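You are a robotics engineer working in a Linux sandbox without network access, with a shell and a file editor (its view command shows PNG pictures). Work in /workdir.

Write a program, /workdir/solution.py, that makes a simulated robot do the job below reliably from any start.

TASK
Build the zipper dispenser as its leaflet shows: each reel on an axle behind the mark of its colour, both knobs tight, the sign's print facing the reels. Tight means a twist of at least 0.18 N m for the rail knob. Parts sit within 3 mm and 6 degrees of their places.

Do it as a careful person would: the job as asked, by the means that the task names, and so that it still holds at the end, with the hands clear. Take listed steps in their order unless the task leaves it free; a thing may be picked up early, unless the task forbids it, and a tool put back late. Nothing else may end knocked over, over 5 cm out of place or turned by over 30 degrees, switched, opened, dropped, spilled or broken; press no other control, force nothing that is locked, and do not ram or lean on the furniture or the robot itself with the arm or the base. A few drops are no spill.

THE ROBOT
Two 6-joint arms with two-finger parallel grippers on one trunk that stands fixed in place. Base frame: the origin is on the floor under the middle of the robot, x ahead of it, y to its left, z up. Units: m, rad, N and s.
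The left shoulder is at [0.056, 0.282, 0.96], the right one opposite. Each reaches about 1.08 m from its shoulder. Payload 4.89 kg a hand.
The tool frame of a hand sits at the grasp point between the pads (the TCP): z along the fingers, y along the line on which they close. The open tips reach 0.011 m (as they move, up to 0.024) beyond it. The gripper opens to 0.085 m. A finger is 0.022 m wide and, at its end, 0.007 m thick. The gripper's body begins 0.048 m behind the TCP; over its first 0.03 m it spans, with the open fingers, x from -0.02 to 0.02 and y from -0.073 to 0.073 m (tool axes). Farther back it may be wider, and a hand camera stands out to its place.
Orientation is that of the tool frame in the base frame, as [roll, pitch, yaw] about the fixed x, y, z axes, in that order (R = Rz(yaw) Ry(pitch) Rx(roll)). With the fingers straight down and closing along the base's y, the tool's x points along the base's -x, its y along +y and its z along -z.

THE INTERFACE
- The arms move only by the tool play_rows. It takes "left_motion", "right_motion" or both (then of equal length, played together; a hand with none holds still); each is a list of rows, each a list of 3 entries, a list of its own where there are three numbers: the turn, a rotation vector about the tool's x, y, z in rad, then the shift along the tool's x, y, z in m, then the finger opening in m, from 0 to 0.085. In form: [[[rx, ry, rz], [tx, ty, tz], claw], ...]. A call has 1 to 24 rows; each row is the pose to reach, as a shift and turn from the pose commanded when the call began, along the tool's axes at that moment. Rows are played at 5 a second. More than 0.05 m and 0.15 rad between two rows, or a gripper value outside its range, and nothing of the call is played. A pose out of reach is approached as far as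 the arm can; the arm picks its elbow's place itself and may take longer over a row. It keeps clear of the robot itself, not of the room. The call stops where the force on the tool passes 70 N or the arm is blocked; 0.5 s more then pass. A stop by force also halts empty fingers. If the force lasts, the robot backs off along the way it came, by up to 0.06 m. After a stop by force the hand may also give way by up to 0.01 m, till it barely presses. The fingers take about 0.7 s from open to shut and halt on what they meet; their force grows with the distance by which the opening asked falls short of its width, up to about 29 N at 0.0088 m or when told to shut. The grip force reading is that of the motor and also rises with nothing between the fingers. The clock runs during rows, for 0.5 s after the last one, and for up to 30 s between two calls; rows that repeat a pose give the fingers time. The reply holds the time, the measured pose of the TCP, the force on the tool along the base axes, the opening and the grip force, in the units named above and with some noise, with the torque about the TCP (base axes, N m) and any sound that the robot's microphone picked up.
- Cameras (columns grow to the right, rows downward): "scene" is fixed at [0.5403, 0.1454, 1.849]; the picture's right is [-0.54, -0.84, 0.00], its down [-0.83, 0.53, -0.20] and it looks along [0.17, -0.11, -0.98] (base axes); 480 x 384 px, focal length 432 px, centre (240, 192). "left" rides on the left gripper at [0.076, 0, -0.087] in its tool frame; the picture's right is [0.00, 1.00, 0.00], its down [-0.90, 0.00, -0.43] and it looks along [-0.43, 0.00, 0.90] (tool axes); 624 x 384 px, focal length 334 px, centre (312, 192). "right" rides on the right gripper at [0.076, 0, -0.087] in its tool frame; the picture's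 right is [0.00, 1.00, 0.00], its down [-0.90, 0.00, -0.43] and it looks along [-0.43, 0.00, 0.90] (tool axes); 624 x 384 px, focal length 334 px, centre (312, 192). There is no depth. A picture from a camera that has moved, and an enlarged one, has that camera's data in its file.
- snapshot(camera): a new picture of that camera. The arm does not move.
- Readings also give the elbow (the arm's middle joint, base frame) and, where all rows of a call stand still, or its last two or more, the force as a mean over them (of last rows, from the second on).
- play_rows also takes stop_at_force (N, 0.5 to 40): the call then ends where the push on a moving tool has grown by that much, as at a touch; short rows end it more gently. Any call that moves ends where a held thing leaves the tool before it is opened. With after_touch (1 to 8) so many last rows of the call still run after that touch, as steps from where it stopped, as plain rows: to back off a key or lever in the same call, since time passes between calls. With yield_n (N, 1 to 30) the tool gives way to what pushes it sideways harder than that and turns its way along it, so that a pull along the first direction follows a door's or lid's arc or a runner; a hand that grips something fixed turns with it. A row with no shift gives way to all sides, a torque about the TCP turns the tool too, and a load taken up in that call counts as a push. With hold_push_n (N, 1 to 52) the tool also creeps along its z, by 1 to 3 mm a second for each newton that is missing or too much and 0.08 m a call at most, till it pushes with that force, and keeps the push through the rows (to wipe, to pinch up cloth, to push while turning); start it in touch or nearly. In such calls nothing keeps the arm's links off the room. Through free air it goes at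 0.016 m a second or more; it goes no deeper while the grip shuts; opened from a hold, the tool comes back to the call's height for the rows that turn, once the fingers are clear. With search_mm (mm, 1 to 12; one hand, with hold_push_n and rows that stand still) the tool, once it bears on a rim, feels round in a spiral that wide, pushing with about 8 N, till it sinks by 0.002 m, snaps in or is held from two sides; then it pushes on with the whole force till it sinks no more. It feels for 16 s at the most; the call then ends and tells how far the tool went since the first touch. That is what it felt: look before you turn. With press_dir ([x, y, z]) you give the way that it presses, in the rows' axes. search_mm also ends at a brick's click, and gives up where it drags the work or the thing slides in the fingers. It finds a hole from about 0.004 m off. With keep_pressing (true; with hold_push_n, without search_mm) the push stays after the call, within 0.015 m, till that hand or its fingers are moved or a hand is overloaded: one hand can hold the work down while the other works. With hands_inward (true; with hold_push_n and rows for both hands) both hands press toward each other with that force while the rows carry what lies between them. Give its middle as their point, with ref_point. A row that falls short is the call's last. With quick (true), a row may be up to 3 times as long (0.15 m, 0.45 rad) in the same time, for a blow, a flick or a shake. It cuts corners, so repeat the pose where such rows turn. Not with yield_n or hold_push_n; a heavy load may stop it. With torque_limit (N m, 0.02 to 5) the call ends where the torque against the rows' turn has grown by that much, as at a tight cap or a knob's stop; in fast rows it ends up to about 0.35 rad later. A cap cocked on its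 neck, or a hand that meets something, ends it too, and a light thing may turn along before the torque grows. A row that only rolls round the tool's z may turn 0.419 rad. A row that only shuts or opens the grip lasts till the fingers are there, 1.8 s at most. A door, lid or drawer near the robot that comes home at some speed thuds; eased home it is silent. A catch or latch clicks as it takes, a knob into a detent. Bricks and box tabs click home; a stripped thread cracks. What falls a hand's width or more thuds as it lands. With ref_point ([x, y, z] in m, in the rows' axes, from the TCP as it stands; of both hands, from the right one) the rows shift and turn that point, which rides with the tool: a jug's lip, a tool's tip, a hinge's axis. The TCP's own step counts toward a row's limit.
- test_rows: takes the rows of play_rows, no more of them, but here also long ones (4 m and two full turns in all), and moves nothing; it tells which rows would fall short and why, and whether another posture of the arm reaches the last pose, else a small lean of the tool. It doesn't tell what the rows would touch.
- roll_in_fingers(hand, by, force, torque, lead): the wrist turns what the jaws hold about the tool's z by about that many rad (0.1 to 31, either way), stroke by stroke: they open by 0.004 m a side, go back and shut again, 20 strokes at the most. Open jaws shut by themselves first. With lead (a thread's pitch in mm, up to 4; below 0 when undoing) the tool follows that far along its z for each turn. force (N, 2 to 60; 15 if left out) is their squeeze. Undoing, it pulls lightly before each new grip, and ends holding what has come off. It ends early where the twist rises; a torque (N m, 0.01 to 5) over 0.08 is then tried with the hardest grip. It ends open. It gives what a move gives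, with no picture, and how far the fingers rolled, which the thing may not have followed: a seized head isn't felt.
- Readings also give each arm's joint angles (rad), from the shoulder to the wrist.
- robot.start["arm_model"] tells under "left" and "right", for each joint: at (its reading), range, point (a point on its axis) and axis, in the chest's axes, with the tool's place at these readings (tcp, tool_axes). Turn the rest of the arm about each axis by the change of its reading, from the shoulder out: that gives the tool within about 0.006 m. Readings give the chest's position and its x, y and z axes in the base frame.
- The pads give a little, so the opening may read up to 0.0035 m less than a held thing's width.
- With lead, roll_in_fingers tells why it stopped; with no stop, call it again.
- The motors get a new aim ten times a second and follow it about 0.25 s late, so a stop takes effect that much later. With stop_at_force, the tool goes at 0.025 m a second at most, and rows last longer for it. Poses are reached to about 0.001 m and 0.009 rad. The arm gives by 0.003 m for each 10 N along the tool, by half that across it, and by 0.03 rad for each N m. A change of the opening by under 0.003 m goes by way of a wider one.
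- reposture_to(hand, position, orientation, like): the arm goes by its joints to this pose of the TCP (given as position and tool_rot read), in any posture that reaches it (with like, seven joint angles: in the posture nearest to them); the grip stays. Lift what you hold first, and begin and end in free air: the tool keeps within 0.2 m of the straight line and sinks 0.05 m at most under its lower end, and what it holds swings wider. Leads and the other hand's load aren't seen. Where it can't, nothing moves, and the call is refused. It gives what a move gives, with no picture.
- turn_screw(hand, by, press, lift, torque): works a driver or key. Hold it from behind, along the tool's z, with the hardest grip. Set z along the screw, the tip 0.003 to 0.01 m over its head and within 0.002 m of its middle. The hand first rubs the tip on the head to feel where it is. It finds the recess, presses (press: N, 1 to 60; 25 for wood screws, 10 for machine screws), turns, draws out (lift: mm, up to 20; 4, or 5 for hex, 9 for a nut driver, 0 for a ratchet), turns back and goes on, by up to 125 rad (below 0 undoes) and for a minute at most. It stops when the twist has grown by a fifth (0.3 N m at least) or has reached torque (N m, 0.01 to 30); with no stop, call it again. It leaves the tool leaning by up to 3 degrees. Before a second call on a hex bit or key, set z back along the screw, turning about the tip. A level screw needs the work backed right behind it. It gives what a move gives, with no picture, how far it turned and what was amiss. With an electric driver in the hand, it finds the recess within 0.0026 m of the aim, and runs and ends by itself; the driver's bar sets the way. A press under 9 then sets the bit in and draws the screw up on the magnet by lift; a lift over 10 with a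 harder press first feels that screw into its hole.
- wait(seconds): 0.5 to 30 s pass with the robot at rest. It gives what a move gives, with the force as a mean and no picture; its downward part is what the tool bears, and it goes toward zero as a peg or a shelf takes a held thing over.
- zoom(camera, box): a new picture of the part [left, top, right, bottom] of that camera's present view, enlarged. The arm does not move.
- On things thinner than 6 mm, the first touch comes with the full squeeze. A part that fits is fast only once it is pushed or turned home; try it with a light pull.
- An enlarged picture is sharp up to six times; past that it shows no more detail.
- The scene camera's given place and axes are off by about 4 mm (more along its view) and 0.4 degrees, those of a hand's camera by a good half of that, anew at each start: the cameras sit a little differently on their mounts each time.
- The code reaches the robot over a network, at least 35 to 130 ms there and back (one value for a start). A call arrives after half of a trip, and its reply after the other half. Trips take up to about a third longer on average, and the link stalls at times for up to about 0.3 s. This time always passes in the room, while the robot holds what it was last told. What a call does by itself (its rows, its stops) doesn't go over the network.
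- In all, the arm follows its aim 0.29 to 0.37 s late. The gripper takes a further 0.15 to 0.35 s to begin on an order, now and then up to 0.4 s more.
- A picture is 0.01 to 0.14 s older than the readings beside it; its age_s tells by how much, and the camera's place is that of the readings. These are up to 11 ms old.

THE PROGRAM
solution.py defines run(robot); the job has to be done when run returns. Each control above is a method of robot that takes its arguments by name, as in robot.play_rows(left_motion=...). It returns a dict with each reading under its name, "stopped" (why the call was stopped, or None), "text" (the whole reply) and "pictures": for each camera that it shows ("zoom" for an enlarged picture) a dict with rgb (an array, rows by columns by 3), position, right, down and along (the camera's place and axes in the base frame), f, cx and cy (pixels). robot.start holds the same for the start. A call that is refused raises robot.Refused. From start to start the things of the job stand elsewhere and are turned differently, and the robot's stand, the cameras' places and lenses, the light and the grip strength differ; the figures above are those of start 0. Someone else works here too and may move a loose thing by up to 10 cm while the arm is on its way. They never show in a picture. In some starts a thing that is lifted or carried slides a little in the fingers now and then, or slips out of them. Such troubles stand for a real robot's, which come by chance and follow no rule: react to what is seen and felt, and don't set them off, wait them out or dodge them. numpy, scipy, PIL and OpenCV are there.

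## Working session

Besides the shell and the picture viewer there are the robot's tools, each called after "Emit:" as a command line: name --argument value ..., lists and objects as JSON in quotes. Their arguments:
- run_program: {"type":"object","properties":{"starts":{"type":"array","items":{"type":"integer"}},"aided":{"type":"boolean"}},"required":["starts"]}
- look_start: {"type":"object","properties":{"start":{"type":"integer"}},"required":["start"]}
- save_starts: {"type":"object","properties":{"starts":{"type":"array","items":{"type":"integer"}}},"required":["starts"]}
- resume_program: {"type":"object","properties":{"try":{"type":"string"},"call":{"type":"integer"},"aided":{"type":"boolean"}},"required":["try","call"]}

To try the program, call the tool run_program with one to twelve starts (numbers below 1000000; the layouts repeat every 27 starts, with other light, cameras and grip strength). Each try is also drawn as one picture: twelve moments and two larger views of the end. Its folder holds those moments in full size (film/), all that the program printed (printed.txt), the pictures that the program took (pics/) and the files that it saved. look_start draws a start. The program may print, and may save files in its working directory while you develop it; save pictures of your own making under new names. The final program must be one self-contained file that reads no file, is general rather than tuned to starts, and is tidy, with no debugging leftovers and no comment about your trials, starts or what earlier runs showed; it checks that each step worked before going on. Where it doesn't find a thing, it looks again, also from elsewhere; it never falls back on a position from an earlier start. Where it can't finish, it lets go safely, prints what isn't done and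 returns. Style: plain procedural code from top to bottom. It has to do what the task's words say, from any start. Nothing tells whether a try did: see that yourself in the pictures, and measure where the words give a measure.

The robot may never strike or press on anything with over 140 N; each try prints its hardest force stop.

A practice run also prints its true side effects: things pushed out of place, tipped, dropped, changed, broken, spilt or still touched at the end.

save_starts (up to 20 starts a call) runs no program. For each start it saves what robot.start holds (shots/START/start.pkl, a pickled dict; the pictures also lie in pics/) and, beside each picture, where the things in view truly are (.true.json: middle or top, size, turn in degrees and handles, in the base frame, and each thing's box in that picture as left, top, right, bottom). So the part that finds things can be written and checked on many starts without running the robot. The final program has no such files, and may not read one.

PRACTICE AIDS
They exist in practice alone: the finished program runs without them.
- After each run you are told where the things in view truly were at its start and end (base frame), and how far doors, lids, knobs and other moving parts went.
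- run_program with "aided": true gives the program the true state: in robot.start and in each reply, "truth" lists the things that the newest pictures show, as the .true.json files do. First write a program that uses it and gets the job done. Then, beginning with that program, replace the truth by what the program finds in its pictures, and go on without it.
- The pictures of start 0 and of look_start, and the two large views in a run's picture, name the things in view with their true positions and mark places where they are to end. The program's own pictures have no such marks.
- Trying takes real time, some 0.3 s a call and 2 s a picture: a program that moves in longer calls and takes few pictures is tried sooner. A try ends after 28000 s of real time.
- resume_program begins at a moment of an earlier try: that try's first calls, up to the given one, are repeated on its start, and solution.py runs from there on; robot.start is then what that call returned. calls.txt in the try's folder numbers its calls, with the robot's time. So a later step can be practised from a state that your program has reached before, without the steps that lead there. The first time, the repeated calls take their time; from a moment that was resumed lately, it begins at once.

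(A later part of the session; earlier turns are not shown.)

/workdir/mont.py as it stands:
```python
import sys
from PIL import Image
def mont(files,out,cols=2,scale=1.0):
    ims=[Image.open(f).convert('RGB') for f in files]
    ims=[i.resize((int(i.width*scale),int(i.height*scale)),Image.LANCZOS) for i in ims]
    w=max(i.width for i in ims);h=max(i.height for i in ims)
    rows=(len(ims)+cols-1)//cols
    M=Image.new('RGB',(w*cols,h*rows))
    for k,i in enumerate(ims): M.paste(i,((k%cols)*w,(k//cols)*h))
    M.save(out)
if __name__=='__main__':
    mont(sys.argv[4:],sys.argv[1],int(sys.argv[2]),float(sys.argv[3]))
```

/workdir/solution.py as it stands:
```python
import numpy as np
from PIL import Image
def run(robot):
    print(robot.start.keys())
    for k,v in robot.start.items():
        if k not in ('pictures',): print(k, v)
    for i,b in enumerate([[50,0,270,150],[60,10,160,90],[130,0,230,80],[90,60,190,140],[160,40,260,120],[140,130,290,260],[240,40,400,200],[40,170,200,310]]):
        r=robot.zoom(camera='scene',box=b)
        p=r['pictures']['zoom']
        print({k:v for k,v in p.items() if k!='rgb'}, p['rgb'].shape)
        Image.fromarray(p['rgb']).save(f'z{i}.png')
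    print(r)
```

View /tmp/a.png

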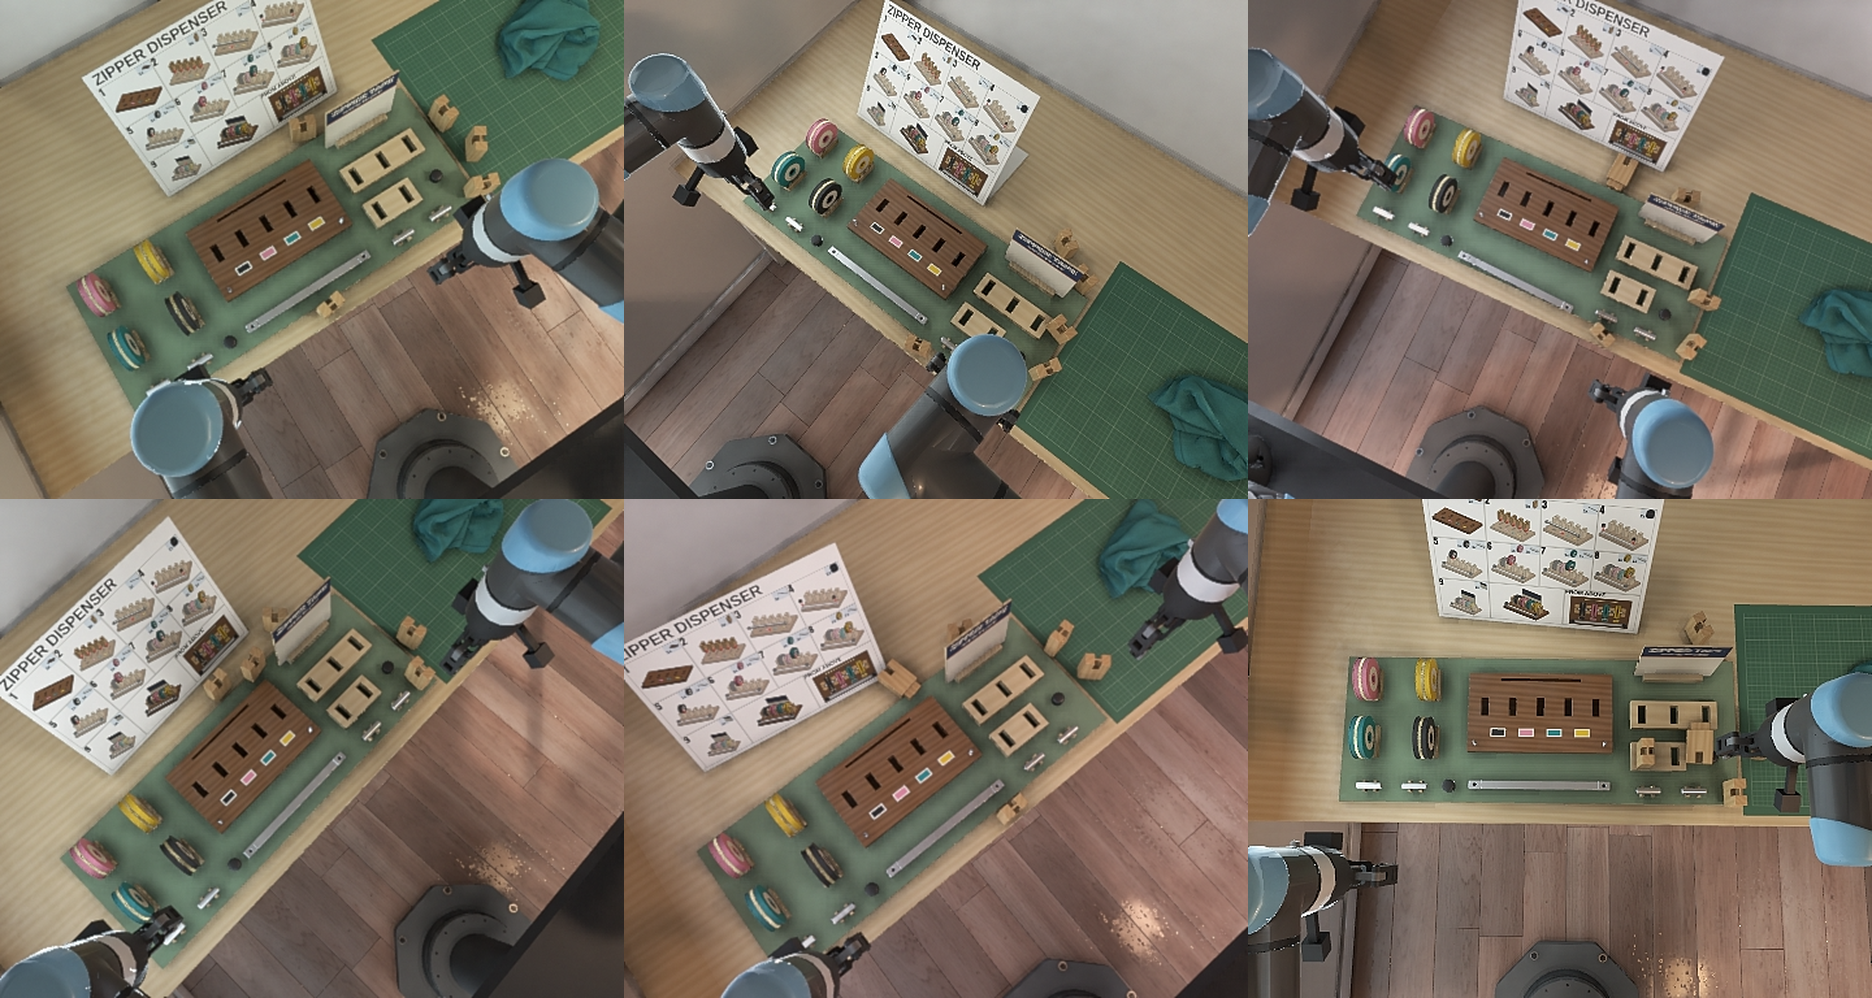

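View /tmp/b.png

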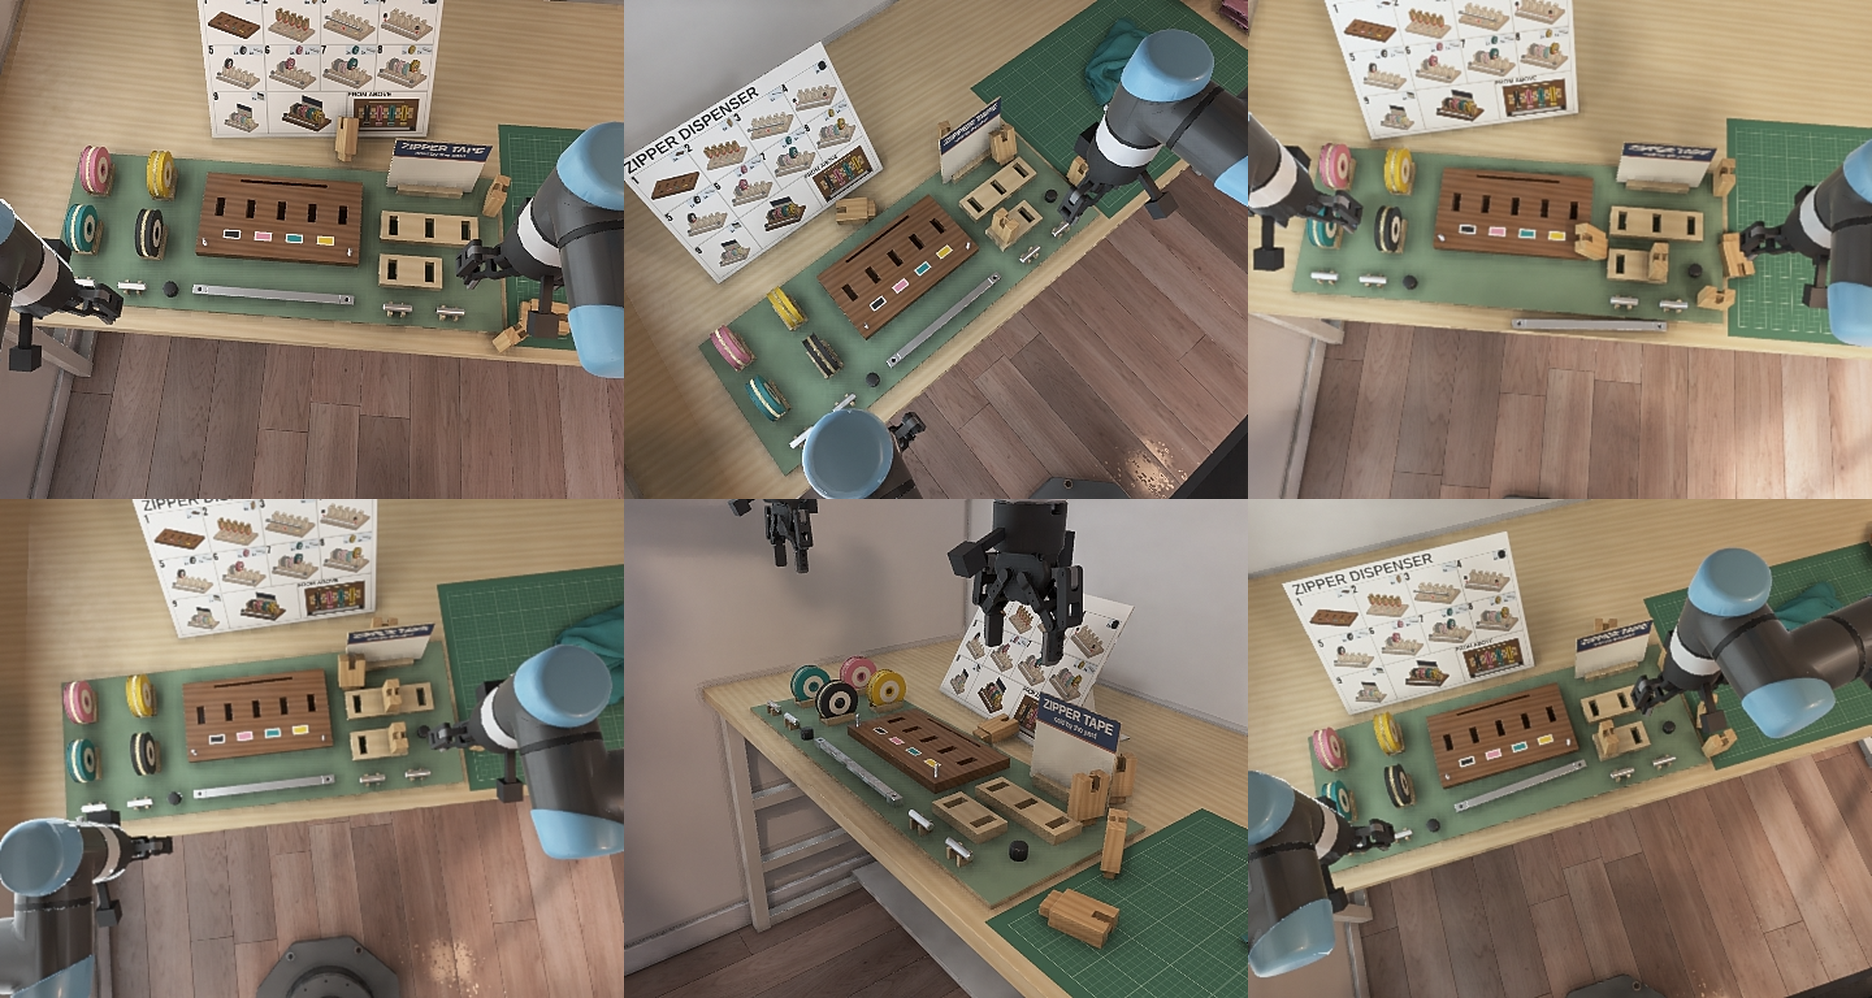

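```bash
cd /workdir; cat > tr.py <<'EOF'
import json,glob,pickle,sys
import numpy as np
for s in sys.argv[1:]:
    st=pickle.load(open(f'shots/{s}/start.pkl','rb'))
    T={}
    for f in sorted(glob.glob(f'shots/{s}/pics/*.true.json')):
        for t in json.load(open(f))['things']:
            T[(t['name'],tuple(t['centre']))]=t
    print('== start',s,'L',st['left_position'],'R',st['right_position'],'cam',st['pictures']['scene']['position'],st['pictures']['scene']['f'],st['pictures']['left']['f'],st['pictures']['right']['f'], st['chest position'])
    ref=[t for t in T.values() if t['name'].startswith('black')][0]
    print('   black',ref['centre'],ref['yaw'])
    for t in T.values():
        d=np.round(np.array(t['centre'])-ref['centre'],3)
        if 'upright' in t['name'] or 'rail' in t['name'] or 'knob' in t['name'] or 'sign' in t['name'] or 'base' in t['name']:
            print('  ',t['name'],t['centre'],'rel',d[:2],t['yaw'],t['tilt'],t['foot_top_z'])
EOF
python3 tr.py 0 1 2 3 4 5 6 7 8 9 10 11
```

```text
== start 0 L [0.555, 0.2714, 1.0648] R [0.5461, -0.126, 1.0684] cam [0.5403 0.1454 1.849 ] 432.0 334.1 334.1 [0.0, 0.0001, 0.9599]
   black [0.744, 0.298, 0.791] 180.0
   slotted upright [0.724, -0.367, 0.781] rel [-0.02  -0.665] 57.0 0 [0.74, 0.822]
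   slotted upright [0.813, -0.349, 0.781] rel [ 0.069 -0.647] 94.0 0 [0.74, 0.822]
   slotted upright [0.938, -0.091, 0.781] rel [ 0.194 -0.389] -18.0 0 [0.74, 0.822]
   slotted upright [0.608, 0.055, 0.781] rel [-0.136 -0.243] 8.0 0 [0.74, 0.822]
   slotted upright [0.647, -0.321, 0.79] rel [-0.097 -0.619] 159.0 0 [0.749, 0.831]
   guide rail [0.657, 0.073, 0.756] rel [-0.087 -0.225] -90.0 0 [0.749, 0.763]
   header sign [0.894, -0.197, 0.828] rel [ 0.15  -0.495] -90.0 3 [0.753, 0.903]
   rail knob [0.654, 0.253, 0.759] rel [-0.09  -0.045] -90.0 0 [0.749, 0.769]
== start 1 L [0.6575, 0.1952, 1.0258] R [0.6123, -0.3299, 1.0344] cam [ 0.537  -0.3205  1.7843] 365.4 334.1 334.1 [0.0, 0.0, 0.9601]
   black [0.794, 0.198, 0.791] 180.0
   slotted upright [1.035, -0.314, 0.781] rel [ 0.241 -0.512] 148.0 0 [0.74, 0.822]
   slotted upright [0.987, -0.389, 0.781] rel [ 0.193 -0.587] 164.0 0 [0.74, 0.822]
   slotted upright [0.86, -0.407, 0.791] rel [ 0.066 -0.605] -16.0 3 [0.748, 0.833]
   slotted upright [0.652, -0.191, 0.781] rel [-0.142 -0.389] 14.0 0 [0.74, 0.822]
   slotted upright [0.77, -0.426, 0.79] rel [-0.024 -0.624] 58.0 0 [0.749, 0.831]
   guide rail [0.707, -0.027, 0.756] rel [-0.087 -0.225] -90.0 0 [0.749, 0.763]
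   header sign [0.944, -0.297, 0.828] rel [ 0.15  -0.495] -90.0 3 [0.753, 0.903]
   rail knob [0.704, 0.153, 0.759] rel [-0.09  -0.045] -90.0 0 [0.749, 0.769]
== start 2 L [0.6734, 0.3299, 1.0912] R [0.5189, -0.2118, 1.0563] cam [ 0.5685 -0.0668  1.8407] 377.6 334.1 334.1 [0.0001, 0.0, 0.9601]
   black [0.744, 0.298, 0.791] 180.0
   slotted upright [0.66, -0.325, 0.79] rel [-0.084 -0.623] 72.0 0 [0.749, 0.831]
   slotted upright [0.762, -0.315, 0.79] rel [ 0.018 -0.613] 177.0 0 [0.749, 0.831]
   slotted upright [0.965, -0.043, 0.752] rel [ 0.221 -0.341] -24.0 90 [0.74, 0.764]
   slotted upright [0.956, -0.197, 0.781] rel [ 0.212 -0.495] 14.0 0 [0.74, 0.822]
   slotted upright [0.606, -0.147, 0.781] rel [-0.138 -0.445] 158.0 0 [0.74, 0.822]
   guide rail [0.635, 0.072, 0.756] rel [-0.109 -0.226] 88.0 0 [0.749, 0.763]
   header sign [0.894, -0.197, 0.828] rel [ 0.15  -0.495] -90.0 3 [0.753, 0.903]
   rail knob [0.654, 0.253, 0.759] rel [-0.09  -0.045] -90.0 0 [0.749, 0.769]
== start 3 L [0.6337, 0.3765, 1.07] R [0.5972, -0.2629, 1.0647] cam [0.5436 0.149  1.8254] 409.2 334.1 334.1 [0.0, -0.0001, 0.9601]
   black [0.744, 0.298, 0.791] 180.0
   slotted upright [0.939, 0.01, 0.781] rel [ 0.195 -0.288] 6.0 0 [0.74, 0.822]
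   slotted upright [0.655, -0.291, 0.79] rel [-0.089 -0.589] 86.0 0 [0.749, 0.831]
   slotted upright [0.915, -0.071, 0.79] rel [ 0.171 -0.369] -168.0 0 [0.749, 0.831]
   slotted upright [0.727, -0.351, 0.781] rel [-0.017 -0.649] -85.0 0 [0.74, 0.822]
   slotted upright [0.955, -0.177, 0.781] rel [ 0.211 -0.475] -52.0 0 [0.74, 0.822]
   guide rail [0.657, 0.073, 0.756] rel [-0.087 -0.225] -90.0 0 [0.749, 0.763]
   header sign [0.894, -0.197, 0.828] rel [ 0.15  -0.495] -90.0 3 [0.753, 0.903]
   rail knob [0.661, 0.241, 0.759] rel [-0.083 -0.057] -88.0 0 [0.749, 0.769]
== start 4 L [0.5804, 0.2511, 1.0218] R [0.6515, -0.4296, 1.0636] cam [0.5544 0.0885 1.8148] 421.6 334.1 334.1 [-0.0, 0.0, 0.9599]
   black [0.744, 0.198, 0.791] -180.0
   slotted upright [0.81, -0.45, 0.781] rel [ 0.066 -0.648] 10.0 0 [0.74, 0.822]
   slotted upright [0.719, -0.463, 0.781] rel [-0.025 -0.661] 135.0 0 [0.74, 0.822]
   slotted upright [0.951, -0.143, 0.76] rel [ 0.207 -0.341] 28.0 84 [0.744, 0.777]
   slotted upright [0.945, -0.298, 0.781] rel [ 0.201 -0.496] -21.0 0 [0.74, 0.822]
   slotted upright [0.602, -0.141, 0.781] rel [-0.142 -0.339] -179.0 0 [0.74, 0.822]
   guide rail [0.657, -0.027, 0.756] rel [-0.087 -0.225] -90.0 0 [0.749, 0.763]
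   header sign [0.894, -0.297, 0.828] rel [ 0.15  -0.495] -90.0 3 [0.753, 0.903]
   rail knob [0.654, 0.153, 0.759] rel [-0.09  -0.045] -90.0 0 [0.749, 0.769]
== start 5 L [0.5057, 0.3201, 1.0692] R [0.6862, -0.2642, 1.0278] cam [0.5577 0.0397 1.833 ] 421.0 334.1 334.1 [0.0, -0.0003, 0.9601]
   black [0.744, 0.298, 0.791] 180.0
   slotted upright [0.973, -0.247, 0.781] rel [ 0.229 -0.545] -64.0 0 [0.74, 0.822]
   slotted upright [0.738, -0.366, 0.781] rel [-0.006 -0.664] -97.0 0 [0.74, 0.822]
   slotted upright [0.642, -0.303, 0.79] rel [-0.102 -0.601] 91.0 0 [0.749, 0.831]
   slotted upright [0.717, -0.132, 0.792] rel [-0.027 -0.43 ] -90.0 0 [0.751, 0.833]
   slotted upright [0.742, -0.245, 0.778] rel [-0.002 -0.543] -85.0 92 [0.757, 0.798]
   guide rail [0.657, 0.073, 0.756] rel [-0.087 -0.225] -90.0 0 [0.749, 0.763]
   header sign [0.894, -0.197, 0.828] rel [ 0.15  -0.495] -90.0 3 [0.753, 0.903]
   rail knob [0.654, 0.253, 0.759] rel [-0.09  -0.045] -90.0 0 [0.749, 0.769]
== start 6 L [0.5325, 0.3049, 1.0158] R [0.5945, -0.2397, 1.0758] cam [ 0.3278 -0.0136  1.7882] 475.5 334.1 334.1 [0.0, 0.0001, 0.96]
   black [0.744, 0.298, 0.791] 180.0
   slotted upright [0.607, -0.332, 0.781] rel [-0.137 -0.63 ] 34.0 0 [0.74, 0.822]
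   slotted upright [0.859, -0.31, 0.79] rel [ 0.115 -0.608] 76.0 0 [0.749, 0.831]
   slotted upright [0.969, -0.037, 0.779] rel [ 0.225 -0.335] -78.0 53 [0.732, 0.826]
   slotted upright [0.656, -0.398, 0.752] rel [-0.088 -0.696] -118.0 90 [0.74, 0.764]
   guide rail [0.657, 0.073, 0.756] rel [-0.087 -0.225] -90.0 0 [0.749, 0.763]
   header sign [0.894, -0.197, 0.828] rel [ 0.15  -0.495] -90.0 3 [0.753, 0.903]
   rail knob [0.654, 0.253, 0.759] rel [-0.09  -0.045] -90.0 0 [0.749, 0.769]
   rail knob [0.717, -0.272, 0.759] rel [-0.027 -0.57 ] -90.0 0 [0.749, 0.769]
== start 7 L [0.5189, 0.2121, 0.9947] R [0.5932, -0.2511, 1.0709] cam [0.458  0.1605 1.775 ] 412.1 334.1 334.1 [0.0001, -0.0001, 0.9598]
   black [0.744, 0.198, 0.791] 180.0
   slotted upright [0.953, -0.28, 0.781] rel [ 0.209 -0.478] 70.0 0 [0.74, 0.822]
   slotted upright [0.707, -0.446, 0.781] rel [-0.037 -0.644] 94.0 0 [0.74, 0.822]
   slotted upright [0.957, -0.034, 0.754] rel [ 0.213 -0.232] -125.0 93 [0.74, 0.768]
   slotted upright [0.717, -0.232, 0.792] rel [-0.027 -0.43 ] -90.0 0 [0.751, 0.833]
   slotted upright [0.862, -0.364, 0.788] rel [ 0.118 -0.562] 170.0 25 [0.746, 0.831]
   guide rail [0.657, -0.027, 0.756] rel [-0.087 -0.225] -90.0 0 [0.749, 0.763]
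   header sign [0.897, -0.297, 0.828] rel [ 0.153 -0.495] -90.0 6 [0.753, 0.903]
   rail knob [0.654, 0.153, 0.759] rel [-0.09  -0.045] -90.0 0 [0.749, 0.769]
== start 8 L [0.6588, 0.3046, 1.0718] R [0.6719, -0.3352, 1.0358] cam [ 0.4204 -0.0412  1.8214] 456.1 334.1 334.1 [0.0, -0.0, 0.9599]
   black [0.744, 0.298, 0.791] 180.0
   slotted upright [0.891, -0.316, 0.79] rel [ 0.147 -0.614] -90.0 0 [0.749, 0.831]
   slotted upright [0.747, -0.079, 0.786] rel [ 0.003 -0.377] -89.0 35 [0.745, 0.826]
   slotted upright [0.753, -0.347, 0.758] rel [ 0.009 -0.645] -90.0 92 [0.74, 0.775]
   slotted upright [0.658, -0.3, 0.79] rel [-0.086 -0.598] 175.0 0 [0.749, 0.831]
   slotted upright [0.717, -0.197, 0.792] rel [-0.027 -0.495] -90.0 0 [0.751, 0.833]
   guide rail [0.602, -0.083, 0.747] rel [-0.142 -0.381] 93.0 0 [0.74, 0.754]
   header sign [0.894, -0.197, 0.828] rel [ 0.15  -0.495] -90.0 3 [0.753, 0.903]
   rail knob [0.654, 0.253, 0.759] rel [-0.09  -0.045] -90.0 0 [0.749, 0.769]
== start 9 L [0.559, 0.2645, 0.9973] R [0.6564, -0.2582, 1.0723] cam [ 0.5439 -0.0087  1.8418] 414.9 334.1 334.1 [-0.0001, -0.0, 0.9601]
   black [0.744, 0.298, 0.791] 180.0
   slotted upright [0.706, -0.363, 0.781] rel [-0.038 -0.661] -105.0 0 [0.74, 0.822]
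   slotted upright [0.802, -0.197, 0.792] rel [ 0.058 -0.495] -90.0 0 [0.751, 0.833]
   slotted upright [0.945, -0.201, 0.781] rel [ 0.201 -0.499] -9.0 0 [0.74, 0.822]
   slotted upright [0.861, -0.126, 0.787] rel [ 0.117 -0.424] 177.0 32 [0.746, 0.828]
   slotted upright [0.717, -0.197, 0.792] rel [-0.027 -0.495] -90.0 0 [0.751, 0.833]
   guide rail [0.657, 0.073, 0.756] rel [-0.087 -0.225] -90.0 0 [0.749, 0.763]
   header sign [0.897, -0.197, 0.828] rel [ 0.153 -0.495] -90.0 6 [0.753, 0.903]
   rail knob [0.654, 0.253, 0.759] rel [-0.09  -0.045] -90.0 0 [0.749, 0.769]
== start 10 L [0.6794, 0.3129, 1.0662] R [0.6918, -0.2764, 1.0477] cam [ 0.2238 -0.7534  1.2342] 467.8 334.1 334.1 [0.0001, -0.0, 0.9598]
   black [0.744, 0.298, 0.791] 180.0
   slotted upright [0.802, -0.359, 0.781] rel [ 0.058 -0.657] 125.0 0 [0.74, 0.822]
   slotted upright [0.964, 0.059, 0.757] rel [ 0.22  -0.239] 172.0 78 [0.737, 0.777]
   slotted upright [0.69, -0.402, 0.752] rel [-0.054 -0.7  ] -73.0 90 [0.74, 0.764]
   slotted upright [0.851, -0.271, 0.791] rel [ 0.107 -0.569] -100.0 3 [0.748, 0.833]
   slotted upright [0.952, -0.242, 0.781] rel [ 0.208 -0.54 ] -120.0 0 [0.74, 0.822]
   guide rail [0.657, 0.073, 0.756] rel [-0.087 -0.225] -90.0 0 [0.749, 0.763]
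   header sign [0.894, -0.197, 0.828] rel [ 0.15  -0.495] -90.0 3 [0.753, 0.903]
   rail knob [0.654, 0.253, 0.759] rel [-0.09  -0.045] -90.0 0 [0.749, 0.769]
== start 11 L [0.5828, 0.3328, 1.0044] R [0.6542, -0.1948, 1.0649] cam [0.3707 0.0733 1.7909] 401.8 334.1 334.1 [0.0002, -0.0001, 0.96]
   black [0.744, 0.298, 0.791] 180.0
   slotted upright [0.718, -0.351, 0.781] rel [-0.026 -0.649] -115.0 0 [0.74, 0.822]
   slotted upright [0.857, -0.326, 0.79] rel [ 0.113 -0.624] -173.0 0 [0.749, 0.831]
   slotted upright [0.964, -0.208, 0.781] rel [ 0.22  -0.506] -19.0 0 [0.74, 0.822]
   slotted upright [0.717, -0.132, 0.792] rel [-0.027 -0.43 ] -90.0 0 [0.751, 0.833]
   slotted upright [0.644, -0.348, 0.781] rel [-0.1   -0.646] -174.0 0 [0.74, 0.822]
   guide rail [0.683, 0.063, 0.756] rel [-0.061 -0.235] 93.0 0 [0.749, 0.763]
   header sign [0.894, -0.197, 0.828] rel [ 0.15  -0.495] -90.0 3 [0.753, 0.903]
   rail knob [0.654, 0.253, 0.759] rel [-0.09  -0.045] -90.0 0 [0.749, 0.769]
```

```bash
mkdir -p /workdir/dev; cd /workdir/dev; cat > lib0.py <<'EOF'
import numpy as np, time, pickle
import cv2
from scipy.spatial.transform import Rotation as Rot
S = {}
def pose(R=None,p=(0,0,0)):
    T=np.eye(4)
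    if R is not None: T[:3,:3]=R
    T[:3,3]=p
    return T
def inv(T):
    return pose(T[:3,:3].T,-T[:3,:3].T@T[:3,3])
def rv(v): return Rot.from_rotvec(v).as_matrix()
def unit(v):
    v=np.asarray(v,float); return v/np.linalg.norm(v)
def tool(h):
    r=S['r']; return pose(Rot.from_euler('xyz',r[h+'_tool_rot']).as_matrix(),r[h+'_position'])
def joints(h): return np.array(S['r'][h+'_joint angles'],float)
def call(name,**kw):
    r=getattr(S['robot'],name)(**kw)
    if 'left_position' in r or 'right_position' in r: S['r']={**S['r'],**r}
    return r
def fk(h,q):
    m=S['model'][h]; T=pose(np.array(S['r']['chest axes']).T,S['r']['chest position']); ax=[];pt=[]
    for i in range(7):
        a=np.array(m['axis'][i]);p=np.array(m['point'][i])
        ax.append(T[:3,:3]@a);pt.append(T[:3,:3]@p+T[:3,3])
        if i==2: continue
        R=cv2.Rodrigues(unit(a)*(q[i]-m['at'][i]))[0]
        T=T@pose(R,p-R@p)
    R=Rot.from_matrix(np.array(m['tool_axes']).T).as_matrix()
    return T@pose(R,m['tcp']),np.array(ax),np.array(pt)
def ik(h,G,q0):
    rng=np.array(S['model'][h]['range']); best=None
    q=np.array(q0,float)
    for it in range(80):
        T,ax,pt=fk(h,q)
        e=np.r_[G[:3,3]-T[:3,3],0.3*Rot.from_matrix(G[:3,:3]@T[:3,:3].T).as_rotvec()]
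        if np.linalg.norm(e)<1e-4: break
        J=np.c_[np.cross(ax,T[:3,3]-pt),0.3*ax].T
        dq=J.T@np.linalg.solve(J@J.T+1e-4*np.eye(6),e)
        q+=dq*min(1,0.4/np.abs(dq).max())
    else: return None
    q[6]=(q[6]+np.pi)%(2*np.pi)-np.pi
    if np.any(q<rng[:,0]-1e-6) or np.any(q>rng[:,1]+1e-6): return None
    return q
def rows_of(T0,Ts,claw):
    out=[]
    for T in Ts:
        D=inv(T0)@T
        out.append([Rot.from_matrix(D[:3,:3]).as_rotvec().tolist(),D[:3,3].tolist(),float(claw)])
    return out
def goto(h,G,claw=None,**kw):
    if claw is not None: S['claw'][h]=claw
    q0=joints(h);q1=ik(h,G,q0)
    if q1 is None:
        print('no ik',h,G[:3,3]); return None
    A=tool(h)
    n=2
    while True:
        Ts=[]
        for s in np.arange(1,n+1)/n:
            T=fk(h,q0+(q1-q0)*s)[0]; T[:3,3]=A[:3,3]+(G[:3,3]-A[:3,3])*s; Ts.append(T)
        Ts[-1]=G
        P=[A]+Ts
        if all(np.linalg.norm(a[:3,3]-b[:3,3])<0.04 and Rot.from_matrix(a[:3,:3].T@b[:3,:3]).magnitude()<0.13 for a,b in zip(P,P[1:])): break
        n+=1
    for i in range(0,n,24):
        r=call('play_rows',**{h+'_motion':rows_of(tool(h),Ts[i:i+24],S['claw'][h])},**kw)
        if r['stopped']: print('stopped',r['stopped']); break
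    return r
def line(h,G,claw=None,step=0.02,astep=0.1,extra=0,**kw):
    if claw is not None: S['claw'][h]=claw
    A=tool(h); w=Rot.from_matrix(A[:3,:3].T@G[:3,:3]).as_rotvec()
    n=int(max(1,np.ceil(np.linalg.norm(G[:3,3]-A[:3,3])/step),np.ceil(np.linalg.norm(w)/astep)))
    Ts=[pose(A[:3,:3]@rv(w*s),A[:3,3]+(G[:3,3]-A[:3,3])*s) for s in np.arange(1,n+1)/n]+[G]*extra
    for i in range(0,len(Ts),24):
        r=call('play_rows',**{h+'_motion':rows_of(tool(h),Ts[i:i+24],S['claw'][h])},**kw)
        if r['stopped']: print('stopped',r['stopped']); break
    return r
DOWN=np.diag([-1.,1,-1])
def Rz(a): return rv([0,0,a])
def Ry(a): return rv([0,a,0])
def Rx(a): return rv([a,0,0])
CAMP=np.array([0.076,0,-0.087])
def view_pose(target,dist,R):
    d=np.array([-np.sin(0.23),0,np.cos(0.23)])
    return pose(R,np.array(target)-R@(CAMP+d*dist))
def zoom_at(h,k,c=(312,120)):
    w,hh=624/k,384/k
    l=min(max(c[0]-w/2,0),624-w);t=min(max(c[1]-hh/2,0),384-hh)
    return call('zoom',camera=h,box=[l,t,l+w,t+hh])
def init(robot):
    S['robot']=robot;S['r']=dict(robot.start);S['model']=robot.start.get('arm_model') or MODEL
    S['claw']={h:float(min(0.085,robot.start[h+'_grip_width'])) for h in ('left','right')}
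EOF
python3 - <<'EOF'
import pickle
st=pickle.load(open('/workdir/shots/0/start.pkl','rb'))
open('/workdir/dev/lib0.py','a').write('MODEL='+repr(st['arm_model'])+'\n')
EOF
cat > e1.py <<'EOF'
def run(robot):
    init(robot); t0=time.time()
    goto('left',pose(DOWN,[0.55,0.45,1.1]))
    B=[0.81,0.073,0.77]
    for R,d,k in [(DOWN,0.33,1.5),(Rz(1.57)@DOWN,0.33,1.5),(Rz(-1.57)@DOWN,0.33,1.5),(Ry(-0.6)@DOWN,0.36,1.5)]:
        G=view_pose(B,d,R)
        r=goto('right',G)
        if r is None: continue
        print(time.time()-t0,np.round(inv(G)@tool('right'),4)[:3], list(r['pictures'].keys()) if 'pictures' in r else None)
        print(r['text'])
        zoom_at('right',k)
        print(time.time()-t0)
    goto('right',pose(DOWN,[0.55,-0.1,1.1]))
    U=[0.608,0.055,0.781]
    for R,d,k in [(DOWN,0.25,4),(Ry(-1.1)@DOWN,0.25,3),(Rz(1.2)@Ry(-0.9)@DOWN,0.25,3)]:
        r=goto('right',view_pose(U,d,R))
        if r is not None: zoom_at('right',k)
    goto('right',pose(DOWN,[0.55,-0.4,1.1]))
    for P,R,d,k in [([0.744,0.298,0.791],DOWN,0.28,3),([0.744,0.298,0.791],Rz(1.2)@Ry(-0.6)@DOWN,0.3,3),([0.653,0.318,0.767],DOWN,0.25,5),([0.653,0.318,0.76],Ry(-1.0)@DOWN,0.25,5),([0.654,0.253,0.759],Ry(-1.0)@DOWN,0.25,6),([0.654,0.253,0.759],DOWN,0.25,6),([0.657,0.19,0.756],Ry(-1.0)@DOWN,0.25,5),([0.75,0.2,0.78],Ry(-1.0)@DOWN,0.25,5)]:
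        r=goto('left',view_pose(P,d,R))
        if r is not None: zoom_at('left',k)
    print(time.time()-t0)
EOF
cat lib0.py e1.py > ../solution.py
```

```text
(no output)
```

Emit:
run_program --starts '[0]'

```text
start 0: the program ran to its end; ended at 36 s after 27 calls; force stops 0; side effects: none; picture: runs/003_start0/film.png
truly, at the start (base frame, m): slotted upright middle [0.724, -0.367, 0.781], turned 57.0 degrees; slotted upright middle [0.813, -0.349, 0.781], turned 94.0 degrees; slotted upright middle [0.938, -0.091, 0.781], turned -18.0 degrees; slotted upright middle [0.608, 0.055, 0.781], turned 8.0 degrees; slotted upright middle [0.647, -0.321, 0.79], turned 159.0 degrees; reel axle middle [0.653, 0.408, 0.767], turned 180.0 degrees; black zipper tape reel middle [0.744, 0.298, 0.791], turned 180.0 degrees; reel axle middle [0.653, 0.318, 0.767], turned 180.0 degrees; pink zipper tape reel middle [0.863, 0.418, 0.791], turned 180.0 degrees; reel axle middle [0.647, -0.142, 0.767], turned 180.0 degrees; teal zipper tape reel middle [0.745, 0.418, 0.791], turned 180.0 degrees; reel axle middle [0.647, -0.232, 0.767], turned 180.0 degrees; yellow zipper tape reel middle [0.862, 0.298, 0.791], turned 180.0 degrees; guide rail middle [0.657, 0.073, 0.756], turned -90.0 degrees; header sign middle [0.894, -0.197, 0.828], turned -90.0 degrees; rail knob middle [0.654, 0.253, 0.759], turned -90.0 degrees
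truly, at the end (base frame, m): slotted upright middle [0.724, -0.367, 0.781], turned 57.0 degrees; slotted upright middle [0.813, -0.349, 0.781], turned 94.0 degrees; slotted upright middle [0.938, -0.091, 0.781], turned -18.0 degrees; slotted upright middle [0.608, 0.055, 0.781], turned 8.0 degrees; slotted upright middle [0.647, -0.321, 0.79], turned 159.0 degrees; reel axle middle [0.653, 0.408, 0.767], turned 180.0 degrees; black zipper tape reel middle [0.744, 0.298, 0.791], turned 180.0 degrees; reel axle middle [0.653, 0.318, 0.767], turned 180.0 degrees; pink zipper tape reel middle [0.863, 0.418, 0.791], turned 180.0 degrees; reel axle middle [0.647, -0.142, 0.767], turned 180.0 degrees; teal zipper tape reel middle [0.745, 0.418, 0.791], turned 180.0 degrees; reel axle middle [0.647, -0.232, 0.767], turned 180.0 degrees; yellow zipper tape reel middle [0.862, 0.298, 0.791], turned 180.0 degrees; guide rail middle [0.657, 0.073, 0.756], turned -90.0 degrees; header sign middle [0.894, -0.197, 0.828], turned -90.0 degrees; rail knob middle [0.654, 0.253, 0.759], turned -90.0 degrees
no ik right [0.81076742 0.073      1.00430991]
no ik right [0.81000061 0.07376742 1.00430991]
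no ik right [0.81000061 0.07223258 1.00430991]
2.5098519325256348 [[ 1.0e+00  1.3e-03  1.0e-03  1.1e-03]
 [-1.3e-03  1.0e+00 -7.0e-04 -8.0e-04]
 [-1.0e-03  7.0e-04  1.0e+00 -5.0e-04]] []
t: 3.8
left_position: [0.551, 0.4482, 1.1008]
left_tool_rot: [-3.141, 0.0, -3.141]
left_ft_force: [0.1, -0.1, 0.7]
left_moment: [0.0, -0.02, 0.03]
left_grip_width: 0.0853
left_finger_force: 0.0
left_joint angles: [-0.333, -0.038, 0.0, 1.717, 1.679, 1.571, -0.333]
left_elbow: [0.0487, 0.4072, 1.3835]
right_position: [0.655, 0.0722, 0.9839]
right_tool_rot: [-3.14, 0.599, -3.14]
right_ft_force: [0.1, -0.3, 0.7]
right_moment: [0.02, 0.0, 0.03]
right_grip_width: 0.0854
right_finger_force: 0.0
right_joint angles: [0.62, 0.562, 0.0, 1.499, 2.566, 1.906, 0.532]
right_elbow: [0.2403, -0.2813, 1.3191]
right joints allow a turn about the tool's z of: [2.443, -3.491]
chest position: [-0.0001, 0.0, 0.9599]
chest axes: [[1.0, 0.0001, 0.0001], [-0.0001, 1.0, 0.0001], [-0.0001, -0.0001, 1.0]]
3.493727207183838
27.979215145111084
```

```bash
cd /workdir/runs/002*; ls pics; cat calls.txt | cut -c1-100
```

```text
bash: cd: /workdir/runs/002*: No such file or directory
cat: calls.txt: No such file or directory
```

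```bash
cd /workdir/runs/003*; ls pics/*.png | tr '\n' ' '; python3 ../../mont.py /tmp/a.png 3 1.0 pics/*zoom.png
```

```text
pics/000_left.png pics/000_right.png pics/000_scene.png pics/003_zoom.png pics/007_zoom.png pics/009_zoom.png pics/012_zoom.png pics/016_zoom.png pics/018_zoom.png pics/021_zoom.png pics/023_zoom.png pics/025_zoom.png pics/028_zoom.png pics/030_zoom.png pics/032_zoom.png 
```

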